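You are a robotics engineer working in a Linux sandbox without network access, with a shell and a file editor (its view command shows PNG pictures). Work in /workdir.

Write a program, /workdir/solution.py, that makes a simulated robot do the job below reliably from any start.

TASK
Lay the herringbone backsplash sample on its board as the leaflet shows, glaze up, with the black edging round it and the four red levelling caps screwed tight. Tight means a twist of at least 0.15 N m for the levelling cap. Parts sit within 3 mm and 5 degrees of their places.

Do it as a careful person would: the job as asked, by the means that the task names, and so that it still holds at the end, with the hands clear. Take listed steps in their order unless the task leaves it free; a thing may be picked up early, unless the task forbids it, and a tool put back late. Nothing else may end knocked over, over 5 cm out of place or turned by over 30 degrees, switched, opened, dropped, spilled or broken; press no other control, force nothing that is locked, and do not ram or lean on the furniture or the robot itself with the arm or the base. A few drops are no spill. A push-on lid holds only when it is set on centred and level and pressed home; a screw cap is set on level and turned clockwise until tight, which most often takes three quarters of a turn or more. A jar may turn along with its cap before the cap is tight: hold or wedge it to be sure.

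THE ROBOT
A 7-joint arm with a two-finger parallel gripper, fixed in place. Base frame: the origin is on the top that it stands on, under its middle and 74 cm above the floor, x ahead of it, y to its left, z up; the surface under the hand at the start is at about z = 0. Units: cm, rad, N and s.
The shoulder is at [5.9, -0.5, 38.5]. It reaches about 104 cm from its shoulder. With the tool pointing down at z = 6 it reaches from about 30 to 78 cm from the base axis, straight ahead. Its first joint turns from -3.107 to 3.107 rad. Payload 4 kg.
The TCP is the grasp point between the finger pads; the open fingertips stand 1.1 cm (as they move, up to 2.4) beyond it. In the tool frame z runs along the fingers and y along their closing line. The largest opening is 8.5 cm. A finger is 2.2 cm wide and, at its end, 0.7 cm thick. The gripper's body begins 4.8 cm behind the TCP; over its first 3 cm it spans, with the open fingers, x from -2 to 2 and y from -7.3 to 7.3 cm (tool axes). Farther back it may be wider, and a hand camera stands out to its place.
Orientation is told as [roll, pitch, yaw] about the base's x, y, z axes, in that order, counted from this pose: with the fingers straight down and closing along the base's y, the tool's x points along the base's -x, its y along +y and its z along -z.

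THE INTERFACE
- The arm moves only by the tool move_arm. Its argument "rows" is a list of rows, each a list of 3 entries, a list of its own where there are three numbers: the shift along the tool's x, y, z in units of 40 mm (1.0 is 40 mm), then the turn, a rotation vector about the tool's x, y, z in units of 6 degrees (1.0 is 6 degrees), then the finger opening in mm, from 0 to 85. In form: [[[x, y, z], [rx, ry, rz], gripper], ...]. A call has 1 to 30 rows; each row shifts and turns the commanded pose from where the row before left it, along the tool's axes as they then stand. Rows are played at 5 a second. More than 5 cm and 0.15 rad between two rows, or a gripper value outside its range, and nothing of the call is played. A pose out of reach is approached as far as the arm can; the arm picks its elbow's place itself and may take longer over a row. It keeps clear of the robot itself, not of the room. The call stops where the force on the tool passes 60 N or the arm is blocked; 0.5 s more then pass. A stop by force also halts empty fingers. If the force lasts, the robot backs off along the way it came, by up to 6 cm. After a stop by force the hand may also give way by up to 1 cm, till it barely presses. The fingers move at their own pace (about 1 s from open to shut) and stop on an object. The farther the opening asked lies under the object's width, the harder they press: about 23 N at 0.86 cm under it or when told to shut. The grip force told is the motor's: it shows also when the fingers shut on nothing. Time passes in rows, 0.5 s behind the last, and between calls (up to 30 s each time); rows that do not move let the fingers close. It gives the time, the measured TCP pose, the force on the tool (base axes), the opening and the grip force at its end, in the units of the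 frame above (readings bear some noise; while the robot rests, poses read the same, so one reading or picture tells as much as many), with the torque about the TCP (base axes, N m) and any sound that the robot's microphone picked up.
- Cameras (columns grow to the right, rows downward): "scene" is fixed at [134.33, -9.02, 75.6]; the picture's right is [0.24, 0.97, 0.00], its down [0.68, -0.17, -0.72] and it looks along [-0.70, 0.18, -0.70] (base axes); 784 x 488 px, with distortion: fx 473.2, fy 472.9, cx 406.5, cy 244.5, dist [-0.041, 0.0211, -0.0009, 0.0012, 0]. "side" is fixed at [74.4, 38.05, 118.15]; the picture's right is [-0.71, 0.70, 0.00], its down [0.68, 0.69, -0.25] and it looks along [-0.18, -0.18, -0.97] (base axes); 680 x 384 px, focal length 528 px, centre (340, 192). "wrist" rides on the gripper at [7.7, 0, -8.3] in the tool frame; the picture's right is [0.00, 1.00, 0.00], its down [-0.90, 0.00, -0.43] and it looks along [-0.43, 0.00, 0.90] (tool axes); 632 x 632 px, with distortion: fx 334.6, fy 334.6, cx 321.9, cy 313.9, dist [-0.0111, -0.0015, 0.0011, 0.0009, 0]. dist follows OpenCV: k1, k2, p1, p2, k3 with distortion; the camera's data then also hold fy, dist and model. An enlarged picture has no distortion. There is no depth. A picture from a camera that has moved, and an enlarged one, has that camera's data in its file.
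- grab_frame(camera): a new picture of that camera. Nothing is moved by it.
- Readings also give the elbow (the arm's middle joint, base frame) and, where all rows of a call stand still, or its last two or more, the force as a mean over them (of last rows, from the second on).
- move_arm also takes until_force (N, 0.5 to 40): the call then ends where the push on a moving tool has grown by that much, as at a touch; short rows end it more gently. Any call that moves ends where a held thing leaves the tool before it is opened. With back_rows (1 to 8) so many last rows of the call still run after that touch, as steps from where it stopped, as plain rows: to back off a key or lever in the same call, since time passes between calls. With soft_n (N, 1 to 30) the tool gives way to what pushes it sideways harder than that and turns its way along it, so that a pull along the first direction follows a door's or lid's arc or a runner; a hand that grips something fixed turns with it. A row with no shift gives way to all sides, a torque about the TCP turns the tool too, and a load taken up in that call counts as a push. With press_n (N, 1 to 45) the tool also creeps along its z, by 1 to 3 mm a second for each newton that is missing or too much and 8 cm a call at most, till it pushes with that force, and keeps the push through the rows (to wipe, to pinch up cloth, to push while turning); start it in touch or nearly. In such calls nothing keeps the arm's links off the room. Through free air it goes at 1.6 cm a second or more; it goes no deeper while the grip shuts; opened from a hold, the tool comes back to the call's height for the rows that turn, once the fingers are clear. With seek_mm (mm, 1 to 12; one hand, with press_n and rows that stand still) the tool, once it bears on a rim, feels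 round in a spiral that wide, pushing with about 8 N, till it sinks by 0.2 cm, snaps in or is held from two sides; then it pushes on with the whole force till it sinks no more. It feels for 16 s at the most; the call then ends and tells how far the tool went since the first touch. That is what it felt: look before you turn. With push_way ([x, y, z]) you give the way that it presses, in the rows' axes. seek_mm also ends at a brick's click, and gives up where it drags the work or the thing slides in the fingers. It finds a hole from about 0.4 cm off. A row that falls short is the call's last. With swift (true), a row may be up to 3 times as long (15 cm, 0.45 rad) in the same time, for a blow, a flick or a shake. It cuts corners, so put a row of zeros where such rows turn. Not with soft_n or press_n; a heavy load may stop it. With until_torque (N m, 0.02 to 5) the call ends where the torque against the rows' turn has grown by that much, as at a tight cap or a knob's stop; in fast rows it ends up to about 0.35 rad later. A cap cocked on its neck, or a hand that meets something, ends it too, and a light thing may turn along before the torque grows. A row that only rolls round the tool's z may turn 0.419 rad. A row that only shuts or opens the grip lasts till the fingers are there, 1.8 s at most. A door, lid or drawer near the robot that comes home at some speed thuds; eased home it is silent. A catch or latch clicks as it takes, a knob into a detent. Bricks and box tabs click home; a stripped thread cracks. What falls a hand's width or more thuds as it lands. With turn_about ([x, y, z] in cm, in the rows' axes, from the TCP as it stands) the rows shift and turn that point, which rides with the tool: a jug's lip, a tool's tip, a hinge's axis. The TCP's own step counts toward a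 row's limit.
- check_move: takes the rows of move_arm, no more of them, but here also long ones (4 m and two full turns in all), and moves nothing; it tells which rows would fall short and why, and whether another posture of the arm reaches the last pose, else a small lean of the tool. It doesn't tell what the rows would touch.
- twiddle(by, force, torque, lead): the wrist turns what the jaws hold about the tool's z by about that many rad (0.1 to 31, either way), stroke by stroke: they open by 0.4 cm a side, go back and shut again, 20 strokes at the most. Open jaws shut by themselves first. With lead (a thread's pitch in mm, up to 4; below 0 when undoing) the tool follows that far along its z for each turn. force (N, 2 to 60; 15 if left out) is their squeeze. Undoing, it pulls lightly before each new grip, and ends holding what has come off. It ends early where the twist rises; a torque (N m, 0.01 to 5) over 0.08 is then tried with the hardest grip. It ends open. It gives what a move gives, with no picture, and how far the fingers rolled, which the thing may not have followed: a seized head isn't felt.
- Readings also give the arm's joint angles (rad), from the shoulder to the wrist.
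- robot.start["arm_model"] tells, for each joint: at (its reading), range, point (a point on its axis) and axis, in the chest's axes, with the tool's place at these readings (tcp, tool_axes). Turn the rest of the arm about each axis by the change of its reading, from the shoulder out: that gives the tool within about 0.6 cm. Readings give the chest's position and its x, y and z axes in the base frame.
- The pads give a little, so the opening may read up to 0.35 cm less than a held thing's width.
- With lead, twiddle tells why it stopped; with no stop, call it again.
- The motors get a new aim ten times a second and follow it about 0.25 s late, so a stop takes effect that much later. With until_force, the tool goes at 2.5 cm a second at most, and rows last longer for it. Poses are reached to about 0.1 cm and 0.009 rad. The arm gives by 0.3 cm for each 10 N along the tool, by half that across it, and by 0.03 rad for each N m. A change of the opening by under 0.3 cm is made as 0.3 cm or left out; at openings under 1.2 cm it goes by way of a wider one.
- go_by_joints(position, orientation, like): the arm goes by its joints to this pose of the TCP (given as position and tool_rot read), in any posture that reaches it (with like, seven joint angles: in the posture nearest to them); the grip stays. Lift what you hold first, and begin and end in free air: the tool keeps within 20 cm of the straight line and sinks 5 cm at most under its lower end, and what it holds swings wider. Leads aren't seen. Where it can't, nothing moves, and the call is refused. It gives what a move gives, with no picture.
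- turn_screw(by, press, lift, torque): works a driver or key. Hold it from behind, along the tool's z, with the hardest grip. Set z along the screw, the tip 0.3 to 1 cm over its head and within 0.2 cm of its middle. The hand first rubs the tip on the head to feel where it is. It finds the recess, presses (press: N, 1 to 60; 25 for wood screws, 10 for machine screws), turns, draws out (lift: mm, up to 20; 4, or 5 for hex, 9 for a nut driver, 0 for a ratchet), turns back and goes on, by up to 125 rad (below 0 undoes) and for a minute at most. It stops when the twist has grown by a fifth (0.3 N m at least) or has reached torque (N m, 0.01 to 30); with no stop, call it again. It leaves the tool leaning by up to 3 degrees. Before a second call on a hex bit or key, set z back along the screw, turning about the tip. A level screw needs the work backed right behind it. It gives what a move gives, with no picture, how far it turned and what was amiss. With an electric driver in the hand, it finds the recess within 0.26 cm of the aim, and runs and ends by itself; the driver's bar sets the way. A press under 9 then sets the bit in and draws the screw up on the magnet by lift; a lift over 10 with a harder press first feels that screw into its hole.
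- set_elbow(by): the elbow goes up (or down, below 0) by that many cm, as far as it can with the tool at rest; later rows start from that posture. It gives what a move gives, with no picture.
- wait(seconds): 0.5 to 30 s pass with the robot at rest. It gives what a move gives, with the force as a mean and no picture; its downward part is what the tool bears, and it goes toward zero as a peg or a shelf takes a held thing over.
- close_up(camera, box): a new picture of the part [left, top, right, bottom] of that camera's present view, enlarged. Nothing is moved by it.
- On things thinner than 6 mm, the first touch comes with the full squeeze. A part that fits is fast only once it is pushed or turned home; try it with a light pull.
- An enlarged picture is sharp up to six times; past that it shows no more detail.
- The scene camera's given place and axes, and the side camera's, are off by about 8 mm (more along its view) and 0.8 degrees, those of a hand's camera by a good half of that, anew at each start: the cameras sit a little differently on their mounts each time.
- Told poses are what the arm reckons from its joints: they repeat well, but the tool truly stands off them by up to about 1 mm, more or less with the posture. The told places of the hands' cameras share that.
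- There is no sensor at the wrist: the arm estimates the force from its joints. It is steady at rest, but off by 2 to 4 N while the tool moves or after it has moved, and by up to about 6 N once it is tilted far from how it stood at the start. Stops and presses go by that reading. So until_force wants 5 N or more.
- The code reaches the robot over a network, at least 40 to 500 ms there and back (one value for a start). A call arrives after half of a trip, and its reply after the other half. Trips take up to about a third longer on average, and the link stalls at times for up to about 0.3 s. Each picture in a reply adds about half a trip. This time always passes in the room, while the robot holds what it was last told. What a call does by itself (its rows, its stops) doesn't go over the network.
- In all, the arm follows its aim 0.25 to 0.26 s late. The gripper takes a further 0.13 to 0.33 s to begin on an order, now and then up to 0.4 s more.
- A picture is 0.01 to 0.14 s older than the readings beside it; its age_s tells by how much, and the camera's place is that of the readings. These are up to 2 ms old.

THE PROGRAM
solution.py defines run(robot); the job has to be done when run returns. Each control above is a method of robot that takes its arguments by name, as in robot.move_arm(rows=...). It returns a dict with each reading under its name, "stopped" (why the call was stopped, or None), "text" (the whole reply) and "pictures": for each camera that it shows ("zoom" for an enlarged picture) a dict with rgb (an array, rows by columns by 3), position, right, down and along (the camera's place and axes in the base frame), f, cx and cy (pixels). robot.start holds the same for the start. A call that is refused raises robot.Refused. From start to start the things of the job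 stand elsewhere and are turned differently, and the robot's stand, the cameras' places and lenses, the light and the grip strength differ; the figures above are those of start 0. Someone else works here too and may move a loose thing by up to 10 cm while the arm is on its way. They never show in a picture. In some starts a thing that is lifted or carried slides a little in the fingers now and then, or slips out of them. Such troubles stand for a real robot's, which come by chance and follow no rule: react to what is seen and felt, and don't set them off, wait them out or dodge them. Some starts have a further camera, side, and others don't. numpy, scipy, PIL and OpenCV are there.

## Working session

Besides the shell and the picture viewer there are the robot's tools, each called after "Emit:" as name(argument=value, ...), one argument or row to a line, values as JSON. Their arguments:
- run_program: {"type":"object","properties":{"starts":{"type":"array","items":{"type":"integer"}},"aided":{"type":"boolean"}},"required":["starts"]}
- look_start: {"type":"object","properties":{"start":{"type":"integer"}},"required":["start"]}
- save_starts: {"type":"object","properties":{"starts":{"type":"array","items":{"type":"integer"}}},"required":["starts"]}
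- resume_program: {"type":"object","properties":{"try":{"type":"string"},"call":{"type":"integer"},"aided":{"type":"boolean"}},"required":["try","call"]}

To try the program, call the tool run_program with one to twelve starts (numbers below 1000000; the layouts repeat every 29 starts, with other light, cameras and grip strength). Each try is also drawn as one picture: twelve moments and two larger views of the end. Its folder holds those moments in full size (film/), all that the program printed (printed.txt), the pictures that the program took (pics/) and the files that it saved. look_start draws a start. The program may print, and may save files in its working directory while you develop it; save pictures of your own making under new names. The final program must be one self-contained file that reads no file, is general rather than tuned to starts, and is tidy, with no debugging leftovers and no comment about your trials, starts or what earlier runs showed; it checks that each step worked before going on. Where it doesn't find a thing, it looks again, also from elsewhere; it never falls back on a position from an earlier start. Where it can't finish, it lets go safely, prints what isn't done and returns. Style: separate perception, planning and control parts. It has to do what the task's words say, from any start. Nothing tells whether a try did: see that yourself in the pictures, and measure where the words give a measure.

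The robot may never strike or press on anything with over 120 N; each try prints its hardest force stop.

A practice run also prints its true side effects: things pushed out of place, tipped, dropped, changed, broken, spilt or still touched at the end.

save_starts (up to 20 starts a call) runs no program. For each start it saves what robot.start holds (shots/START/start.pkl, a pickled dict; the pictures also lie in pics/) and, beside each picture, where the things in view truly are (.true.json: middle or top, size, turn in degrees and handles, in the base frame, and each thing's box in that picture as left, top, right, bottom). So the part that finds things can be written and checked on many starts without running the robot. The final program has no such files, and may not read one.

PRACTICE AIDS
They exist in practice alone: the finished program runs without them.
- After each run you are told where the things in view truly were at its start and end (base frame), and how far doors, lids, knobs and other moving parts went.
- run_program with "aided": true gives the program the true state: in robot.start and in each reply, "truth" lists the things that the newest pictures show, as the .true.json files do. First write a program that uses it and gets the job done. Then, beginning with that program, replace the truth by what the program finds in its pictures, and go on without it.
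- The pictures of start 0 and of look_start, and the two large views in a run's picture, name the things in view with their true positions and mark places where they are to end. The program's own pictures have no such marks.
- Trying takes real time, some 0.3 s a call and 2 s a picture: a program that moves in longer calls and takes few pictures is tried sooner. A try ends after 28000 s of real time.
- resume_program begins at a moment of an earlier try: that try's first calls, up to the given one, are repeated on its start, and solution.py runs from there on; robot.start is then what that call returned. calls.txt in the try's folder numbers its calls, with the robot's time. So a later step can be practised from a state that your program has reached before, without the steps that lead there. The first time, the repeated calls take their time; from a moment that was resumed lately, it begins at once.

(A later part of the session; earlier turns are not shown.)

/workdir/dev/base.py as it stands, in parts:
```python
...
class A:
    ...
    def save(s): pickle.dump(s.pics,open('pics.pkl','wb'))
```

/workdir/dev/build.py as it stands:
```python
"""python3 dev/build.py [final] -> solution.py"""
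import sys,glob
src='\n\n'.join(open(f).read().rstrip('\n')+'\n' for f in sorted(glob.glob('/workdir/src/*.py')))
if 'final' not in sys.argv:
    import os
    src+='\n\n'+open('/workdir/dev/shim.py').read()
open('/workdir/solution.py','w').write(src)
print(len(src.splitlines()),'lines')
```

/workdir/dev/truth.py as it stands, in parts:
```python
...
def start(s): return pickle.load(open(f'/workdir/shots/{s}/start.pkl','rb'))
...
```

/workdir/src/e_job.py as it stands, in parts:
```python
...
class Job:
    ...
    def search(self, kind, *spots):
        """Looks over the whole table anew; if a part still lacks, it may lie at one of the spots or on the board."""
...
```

View /workdir/dev/o.png

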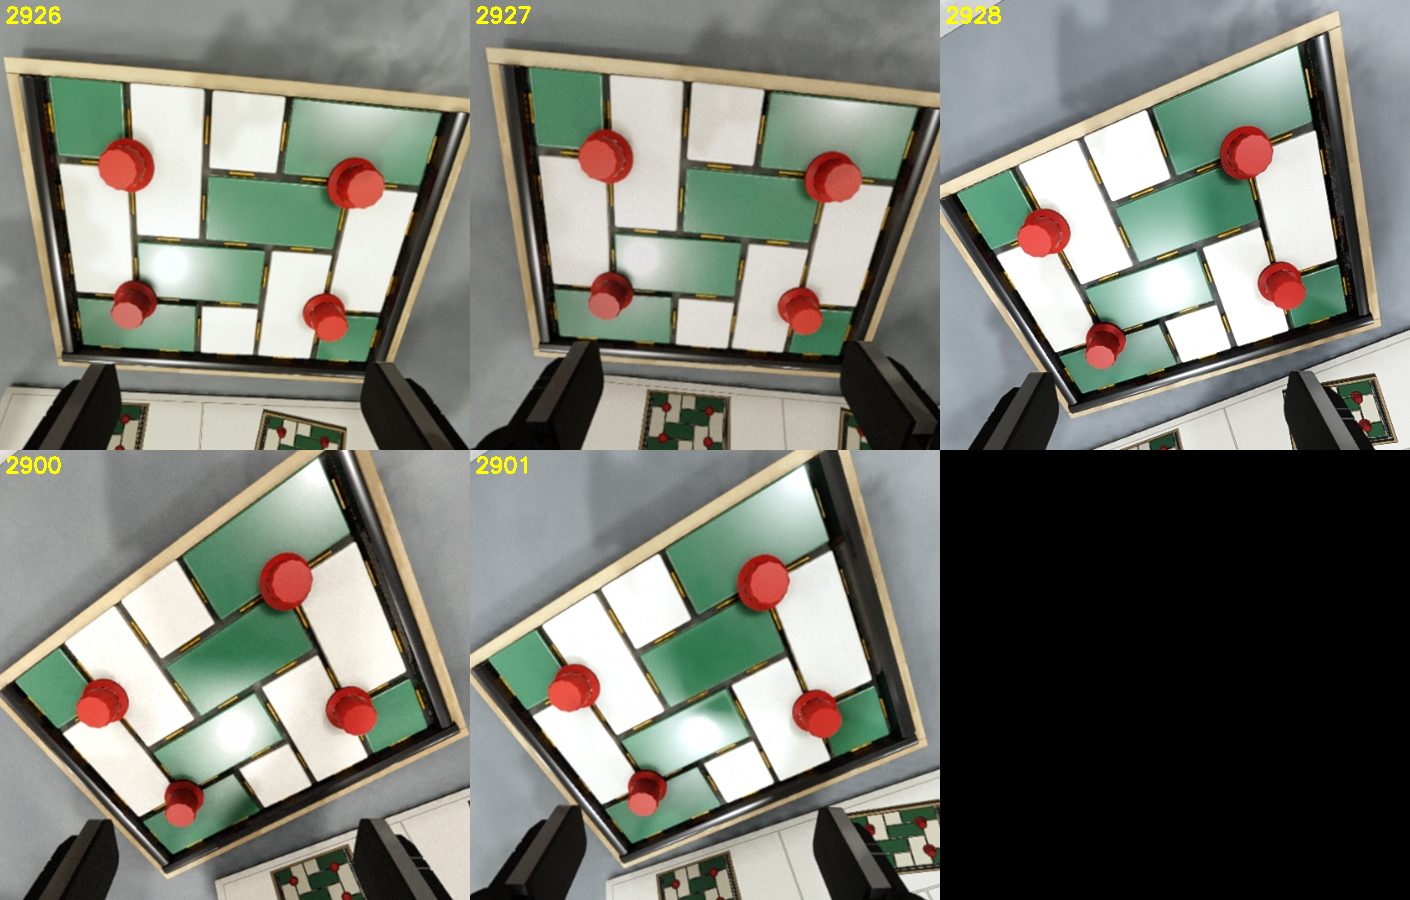

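```bash
cd /workdir; cp solution.py final_036.py; cp -r src src_036; cd runs; grep -c close_up 03[56]_*/calls.txt; grep -n -m1 twiddle 036_start2901/calls.txt; awk '{printf "%s:%s:%s ", $1,$2,substr($4,1,4)} NR%12==0{print ""}' 036_start2901/calls.txt | sed -n '26,42p'; ls 036_start2901/pics | grep png | tail -75 | tr '\n' ' '; cat 036_start2901/pics/$(ls 036_start2901/pics | grep json | tail -1)
```

```text
035_start2921/calls.txt:0
035_start2922/calls.txt:0
035_start2923/calls.txt:0
035_start2924/calls.txt:0
035_start2925/calls.txt:0
036_start2900/calls.txt:0
036_start2901/calls.txt:0
036_start2926/calls.txt:0
036_start2927/calls.txt:0
036_start2928/calls.txt:2
444:444 869.3 s twiddle
301:564.8:move 302:569.6:move 303:571.7:set_ 304:573.6:move 305:573.9:grab 306:575.1:move 307:576.6:move 308:579.5:move 309:581.1:move 310:582.8:move 311:584.8:move 312:586.7:move 
313:588.2:move 314:589.7:move 315:590.0:grab 316:592.8:move 317:593.0:grab 318:599.7:move 319:601.1:move 320:603.0:move 321:604.5:move 322:606.1:move 323:607.5:move 324:609.0:move 
325:610.5:move 326:610.7:grab 327:612.8:move 328:613.0:grab 329:620.9:move 330:622.5:move 331:624.4:move 332:625.9:move 333:627.2:move 334:629.7:move 335:629.9:grab 336:631.0:move 
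337:633.3:move 338:634.6:move 339:636.0:move 340:636.9:move 341:638.4:move 342:641.6:move 343:643.0:move 344:644.7:move 345:646.6:move 346:646.8:grab 347:649.8:move 348:650.1:grab 
349:652.1:move 350:653.8:move 351:656.8:move 352:658.7:move 353:660.5:move 354:664.4:move 355:664.6:grab 356:665.6:move 357:668.0:move 358:669.3:move 359:670.5:move 360:671.8:move 
361:673.4:move 362:675.6:move 363:676.8:move 364:679.3:move 365:681.9:move 366:683.9:move 367:685.6:move 368:687.9:move 369:688.9:move 370:689.8:move 371:690.8:move 372:691.7:move 
373:692.6:move 374:693.6:move 375:694.7:move 376:697.3:move 377:699.4:move 378:699.6:grab 379:701.5:move 380:703.8:move 381:706.6:move 382:707.8:move 383:710.2:move 384:713.0:move 
385:715.1:move 386:718.8:move 387:720.5:wait 388:723.4:move 389:723.7:grab 390:725.3:move 391:727.2:move 392:730.2:move 393:731.7:move 394:733.5:move 395:737.6:move 396:737.8:grab 
397:738.9:move 398:741.2:move 399:742.5:move 400:743.6:move 401:744.7:move 402:746.3:move 403:749.0:move 404:750.1:move 405:751.6:move 406:754.4:move 407:755.6:move 408:759.2:move 
409:760.9:wait 410:763.0:move 411:763.3:grab 412:764.8:move 413:766.8:move 414:769.7:move 415:771.3:move 416:773.0:move 417:775.5:move 418:775.7:grab 419:776.8:move 420:779.1:move 
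421:780.4:move 422:781.5:move 423:782.8:move 424:784.3:move 425:787.2:move 426:788.4:move 427:790.0:move 428:793.0:move 429:794.1:move 430:795.9:move 431:798.0:move 432:798.3:grab 
433:801.0:move 434:801.2:grab 435:803.4:move 436:805.1:move 437:808.0:move 438:809.5:move 439:811.3:move 440:814.7:move 441:815.0:grab 442:816.8:move 443:819.3:move 444:869.3:twid 
445:910.7:twid 446:924.7:twid 447:936.8:twid 448:939.5:move 449:940.9:move 450:941.8:move 451:943.5:move 452:945.9:move 453:946.8:move 454:949.3:move 455:951.4:move 456:951.6:grab 
457:954.2:move 458:954.4:grab 459:955.7:move 460:957.9:move 461:961.3:move 462:962.8:move 463:964.7:move 464:967.5:move 465:967.7:grab 466:968.7:move 467:971.9:move 468:1023.0:twid 
469:1064.2:twid 470:1076.4:twid 471:1089.1:twid 472:1091.9:move 473:1093.0:move 474:1094.8:move 475:1096.3:move 476:1098.5:move 477:1099.5:move 478:1102.0:move 479:1104.4:move 480:1104.6:grab 
481:1107.0:move 482:1107.2:grab 483:1108.5:move 484:1110.2:move 485:1113.5:move 486:1115.1:move 487:1117.0:move 488:1120.2:move 489:1120.4:grab 490:1121.6:move 491:1124.9:move 492:1175.8:twid 
493:1240.2:twid 494:1252.8:twid 495:1264.9:twid 496:1267.6:move 497:1268.8:move 498:1270.5:move 499:1272.1:move 500:1274.5:move 501:1275.5:move 502:1277.1:move 503:1279.2:move 504:1279.4:grab 
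006_wrist.png 008_wrist.png 011_wrist.png 013_wrist.png 016_wrist.png 018_wrist.png 021_wrist.png 023_wrist.png 024_scene.png 028_wrist.png 032_wrist.png 035_wrist.png 038_wrist.png 048_wrist.png 062_wrist.png 075_wrist.png 083_wrist.png 097_wrist.png 105_wrist.png 118_wrist.png 120_wrist.png 132_wrist.png 134_wrist.png 143_wrist.png 156_wrist.png 170_wrist.png 177_wrist.png 190_wrist.png 199_wrist.png 202_wrist.png 209_wrist.png 221_wrist.png 224_wrist.png 231_wrist.png 243_wrist.png 252_wrist.png 264_wrist.png 271_wrist.png 283_wrist.png 286_wrist.png 294_wrist.png 306_wrist.png 316_wrist.png 325_wrist.png 328_wrist.png 335_wrist.png 348_wrist.png 358_wrist.png 360_wrist.png 370_wrist.png 372_wrist.png 379_wrist.png 391_wrist.png 393_wrist.png 400_wrist.png 424_wrist.png 436_wrist.png 443_wrist.png 459_wrist.png 466_wrist.png 481_wrist.png 483_wrist.png 490_wrist.png 507_wrist.png 509_wrist.png 516_wrist.png 533_wrist.png 535_wrist.png 542_wrist.png 559_wrist.png 561_wrist.png 575_wrist.png 582_wrist.png 599_wrist.png 602_wrist.png {"position": [64.17, 24.72, 28.6], "right": [0.3583, -0.9336, 0.0011], "down": [-0.8422, -0.3227, 0.4318], "along": [-0.4027, -0.1556, -0.902], "f": 334.6, "cx": 321.9, "cy": 313.9, "fy": 334.6, "dist": [-0.0111, -0.0015, 0.0011, 0.0009, 0], "model": "radial", "age_s": 0.102}
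```

```bash
cd /workdir/runs/036_start2901/pics && python3 - <<'E'
import cv2,numpy as np
ims=[]
for n in (393,436,443,459,466,481):
    im=cv2.imread(f'{n}_wrist.png'); im=(255*(im/255.)**0.7).astype(np.uint8); im=cv2.resize(im,(560,560),interpolation=cv2.INTER_AREA); cv2.putText(im,str(n),(5,22),0,0.7,(0,255,255),2); ims.append(im)
cv2.imwrite('/workdir/dev/o.png',np.vstack([np.hstack(ims[:3]),np.hstack(ims[3:])]))
E
```

```text
(no output)
```

View /workdir/dev/o.png

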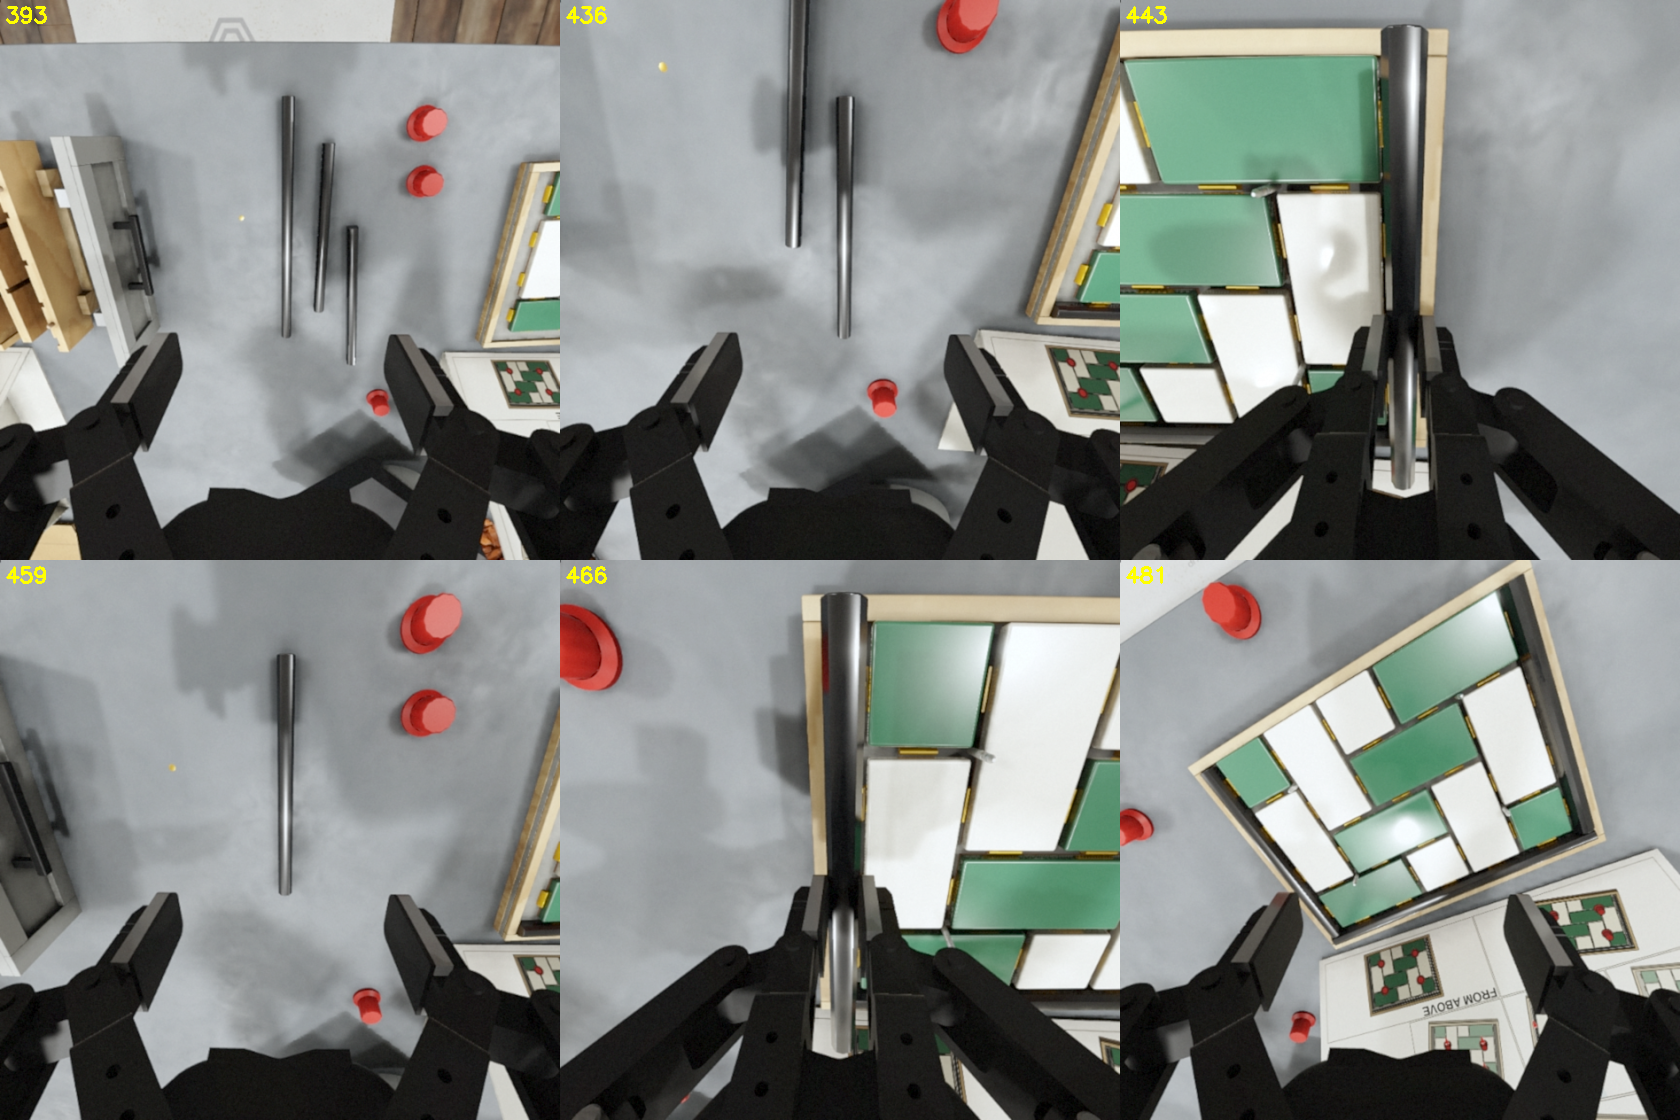

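```bash
cd /workdir; cat > solution.py <<'E'
import numpy as np
from PIL import Image
def snap(robot,name):
    r=robot.close_up(camera='wrist',box=[200,20,440,260]); a=np.asarray(r['pictures']['zoom']['rgb'],np.uint8)
    r=robot.close_up(camera='wrist',box=[200,330,440,570]); b=np.asarray(r['pictures']['zoom']['rgb'],np.uint8)
    r=robot.grab_frame(camera='wrist'); c=np.asarray(r['pictures']['wrist']['rgb'],np.uint8)
    Image.fromarray(np.vstack([np.array(Image.fromarray(x).resize((420,420))) for x in (c,a,b)])).save(name+'.png')
def run(robot):
    print(robot.start['text'][:600])
    snap(robot,'s0')
    r=robot.move_arm(rows=[[[0,0,0],[0,0,0],22]]); print(r['position'],r['contact_force'],r['gripper_width'])
    snap(robot,'s1')
    r=robot.move_arm(rows=[[[0,0,-0.3],[0,0,0],22]]*2); print(r['position'],r['contact_force'],r['gripper_width'])
    snap(robot,'s2')
E
grep -h -A0 "touch " runs/0{17,18,19,23}_*/log.txt | head -0; python3 - <<'E'
import re,glob,numpy as np
for f in sorted(glob.glob('/workdir/runs/0[12][3789]_*/log.txt')):
    if not re.search(r'/(017|018|019|023)_',f): continue
    cur=None; out={'e':[],'t':[],'c':[]}
    for l in open(f):
        m=re.search(r'> touch +(.*?)\(',l)
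        if m: cur='e' if 'edging' in m[1] else 'c' if 'cap' in m[1] else 't'
        m=re.search(r'= touch -> (\S+)',l)
        if m: out[cur].append(float(m[1]))
    t=np.array(out['t']); t=t[np.abs(t)<.18]
    print(f.split('/')[-2],'tiles %.2f..%.2f med %.2f'%(t.min(),t.max(),np.median(t)),'edg',' '.join('%.2f'%x for x in out['e']))
E
```

```text
017_start2031 tiles -0.12..-0.06 med -0.09 edg -0.10 -0.12 -0.12 -0.12 -0.10 -0.11
017_start2040 tiles 0.01..0.05 med 0.03 edg -0.02 -0.02 0.02 -0.00 -0.01 -0.00
017_start2052 tiles 0.03..0.06 med 0.04 edg 0.48 0.13 0.49 -0.01 0.03 0.02 0.01 0.02 0.10
017_start2055 tiles -0.05..0.01 med -0.02 edg 0.47 0.09 0.45 -0.05 -0.03 -0.07 -0.07 -0.04 -0.05
018_start2902 tiles -0.01..0.02 med -0.00 edg 0.08 0.47 0.50 -0.01 -0.01 -0.03 -0.03 -0.04 -0.05
018_start2903 tiles -0.02..0.02 med -0.01 edg -0.04 -0.02 -0.03 -0.03 -0.00 -0.03
018_start2904 tiles 0.02..0.04 med 0.02 edg -0.02 -0.01 -0.02 -0.01 -0.00 -0.00
018_start2905 tiles -0.00..0.03 med 0.01 edg 0.49 0.10 0.52 -0.01 0.01 -0.00 -0.01 -0.01 -0.01
018_start2906 tiles -0.00..0.03 med 0.01 edg 0.13 0.50 0.49 -0.00 0.02 -0.02 -0.03 -0.02 -0.00
018_start2907 tiles -0.01..0.02 med 0.02 edg 0.31 0.58 0.50 -0.02 -0.01 -0.02 -0.05 -0.03 -0.01
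019_start2908 tiles -0.02..0.02 med -0.00 edg 0.69 0.29 0.50 -0.02 -0.02 -0.04 -0.02 -0.05 -0.05
019_start2909 tiles -0.04..-0.00 med -0.01 edg -0.02 -0.03 -0.05 -0.07 -0.02 -0.03
019_start2910 tiles 0.02..0.06 med 0.03 edg -0.01 -0.00 0.13 0.50 0.54 -0.03 -0.00 -0.00 -0.01
019_start2911 tiles -0.01..0.03 med 0.01 edg 0.23 0.21 0.22 0.21 0.23 0.22 -0.00 -0.02 -0.03 -0.03 0.09 0.53 0.51 -0.03 -0.04
019_start2912 tiles -0.00..0.04 med 0.02 edg 0.49 0.10 0.50 -0.01 -0.00 -0.02 -0.02 -0.00 -0.02
019_start2933 tiles -0.04..-0.00 med -0.02 edg -0.05 -0.03 -0.08 -0.04 -0.03 -0.08
023_start2913 tiles 0.04..0.10 med 0.07 edg 0.29 0.29 0.24 0.26 0.27 0.26 0.03 0.02 0.28 0.31 0.31 0.27 0.28 0.29 0.03 0.06 0.03 0.05
023_start2914 tiles -0.04..-0.00 med -0.02 edg 0.22 0.08 -0.05 -0.02 -0.03 -0.02 -0.02 -0.16 -0.13
023_start2915 tiles -0.04..0.02 med -0.01 edg -0.03 -0.04 -0.03 -0.05 -0.03 -0.05
023_start2916 tiles -0.04..-0.00 med -0.02 edg 0.46 0.03 0.44 -0.04 -0.05 -0.05 -0.06 -0.05 -0.09
023_start2917 tiles -0.02..0.01 med -0.01 edg -0.00 -0.03 -0.13 -0.14 -0.03 -0.04
023_start2918 tiles -0.00..0.07 med 0.04 edg -0.00 -0.03 -0.01 0.02 -0.00 -0.00
023_start2919 tiles -0.03..0.01 med -0.00 edg 0.63 0.10 0.54 -0.03 -0.02 -0.04 -0.04 -0.02 -0.03
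023_start2920 tiles 0.01..0.04 med 0.02 edg 0.52 0.12 0.51 -0.02 0.01 0.01 -0.00 0.01 -0.00
```

Emit:
resume_program(
  try="036_start2901",
  call=398,
)

```text
start 2901: the program ran to its end; ended at 747 s after 11 calls; force stops 0; side effects: none; picture: runs/037_start2901/film.png
truly, at the start (base frame, cm): tile sample board middle [55.8, 21.4, 2.1], turned 139.0 degrees; white half tile middle [28.9, 65.1, 0.5], turned 120.0 degrees; white tile middle [83.5, 16.3, 0.5], turned -143.0 degrees; white tile middle [97.7, 2.1, 0.5], turned 47.0 degrees; white tile middle [77.4, 7.4, 0.5], turned 134.0 degrees; white tile middle [86.0, -1.4, 0.5], turned 136.0 degrees; white half tile middle [46.1, 42.1, 0.5], turned 140.0 degrees; green tile middle [71.5, -0.3, 0.5], turned 120.0 degrees; green half tile middle [40.0, 35.7, 0.5], turned 126.0 degrees; green tile middle [83.0, -11.2, 0.5], turned 120.0 degrees; green tile middle [61.6, -14.9, 0.5], turned -98.0 degrees; green half tile middle [32.8, 31.2, 0.5], turned 105.0 degrees; green tile middle [71.4, -24.1, 0.5], turned -84.0 degrees; short black edging middle [26.4, 40.9, 0.8], turned 140.0 degrees; short black edging middle [29.8, 50.8, 0.8], turned 135.0 degrees; long black edging middle [26.7, 54.0, 0.8], turned 135.0 degrees
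truly, at the end (base frame, cm): tile sample board middle [55.8, 21.4, 2.1], turned 139.0 degrees; white half tile middle [51.1, 16.0, 2.1], turned 139.0 degrees; white tile middle [56.9, 14.4, 2.1], turned -131.0 degrees; white tile middle [48.3, 29.2, 2.1], turned 49.0 degrees; white tile middle [64.5, 15.0, 2.1], turned -131.0 degrees; white tile middle [55.9, 29.7, 2.1], turned -131.0 degrees; white half tile middle [61.8, 28.2, 2.1], turned 138.0 degrees; green tile middle [67.9, 22.8, 2.1], turned 139.0 degrees; green half tile middle [53.6, 35.4, 2.1], turned 138.0 degrees; green tile middle [45.0, 21.3, 2.1], turned 139.0 degrees; green tile middle [52.6, 21.8, 2.1], turned -41.0 degrees; green half tile middle [59.2, 8.9, 2.1], turned 139.0 degrees; green tile middle [60.2, 22.4, 2.1], turned -41.0 degrees; short black edging middle [67.1, 12.4, 2.6], turned 139.0 degrees; short black edging middle [29.8, 50.8, 0.8], turned 135.0 degrees; long black edging middle [48.6, 13.3, 2.4], turned 49.0 degrees
time: 741.2
position: [66.81, 12.48, 5.1]
tool_rot: [-0.002, -0.009, -2.295]
contact_force: [0.4, 0.4, 2.5]
moment: [-0.07, 0.14, 0.02]
gripper_width: 1.4
gripper_force: 41.4
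joint angles: [0.171, 1.14, -0.068, 1.126, 0.086, 0.887, 0.592]
elbow: [43.82, 5.99, 56.12]
joints allow a turn about the tool's z of: [4.189, -2.967]
chest position: [0.01, 0.01, 38.47]
chest axes: [[1.0, 0.0, 0.0], [0.0, 1.0, 0.0], [0.0, 0.0, 1.0]]
[66.81, 12.49, 5.13] [0.2, 0.5, 2.9] 2.2
[66.89, 12.46, 7.54] [-0.1, 0.9, -1.2] 2.2
```

```bash
cd /workdir; cp solution.py dev/stub_release.py; cp final_036.py solution.py; cd runs/037_start2901; python3 -c "
import cv2,numpy as np
im=np.hstack([cv2.imread(f's{i}.png') for i in range(3)]); cv2.imwrite('/workdir/dev/o.png',(255*(im/255.)**0.6).astype(np.uint8))"
```

```text
(no output)
```

View /workdir/dev/o.png

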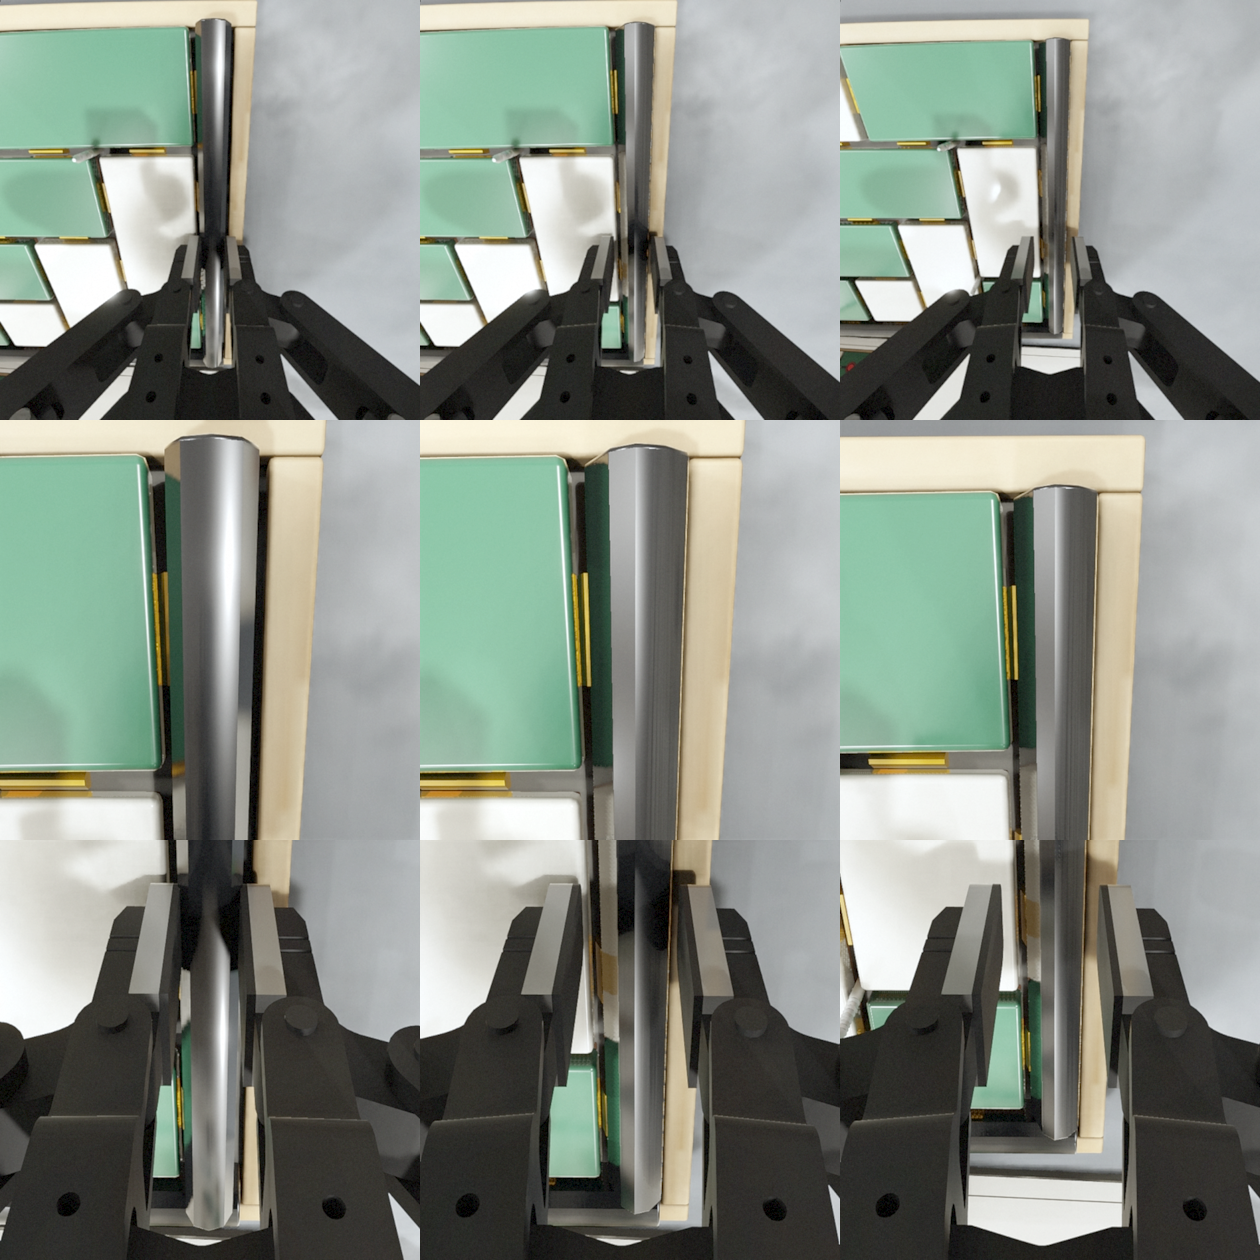

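```bash
cd /workdir && ls && cmp solution.py final_036.py && echo same && wc -l src/*.py solution.py
```

```text
dev
final_036.py
pics
runs
shots
solution.py
src
src_019
src_034
src_036
start0
same
   255 src/a_kit.py
   800 src/b_perception.py
   606 src/c_planning.py
   197 src/d_control.py
   483 src/e_job.py
  2345 solution.py
  4686 total
```

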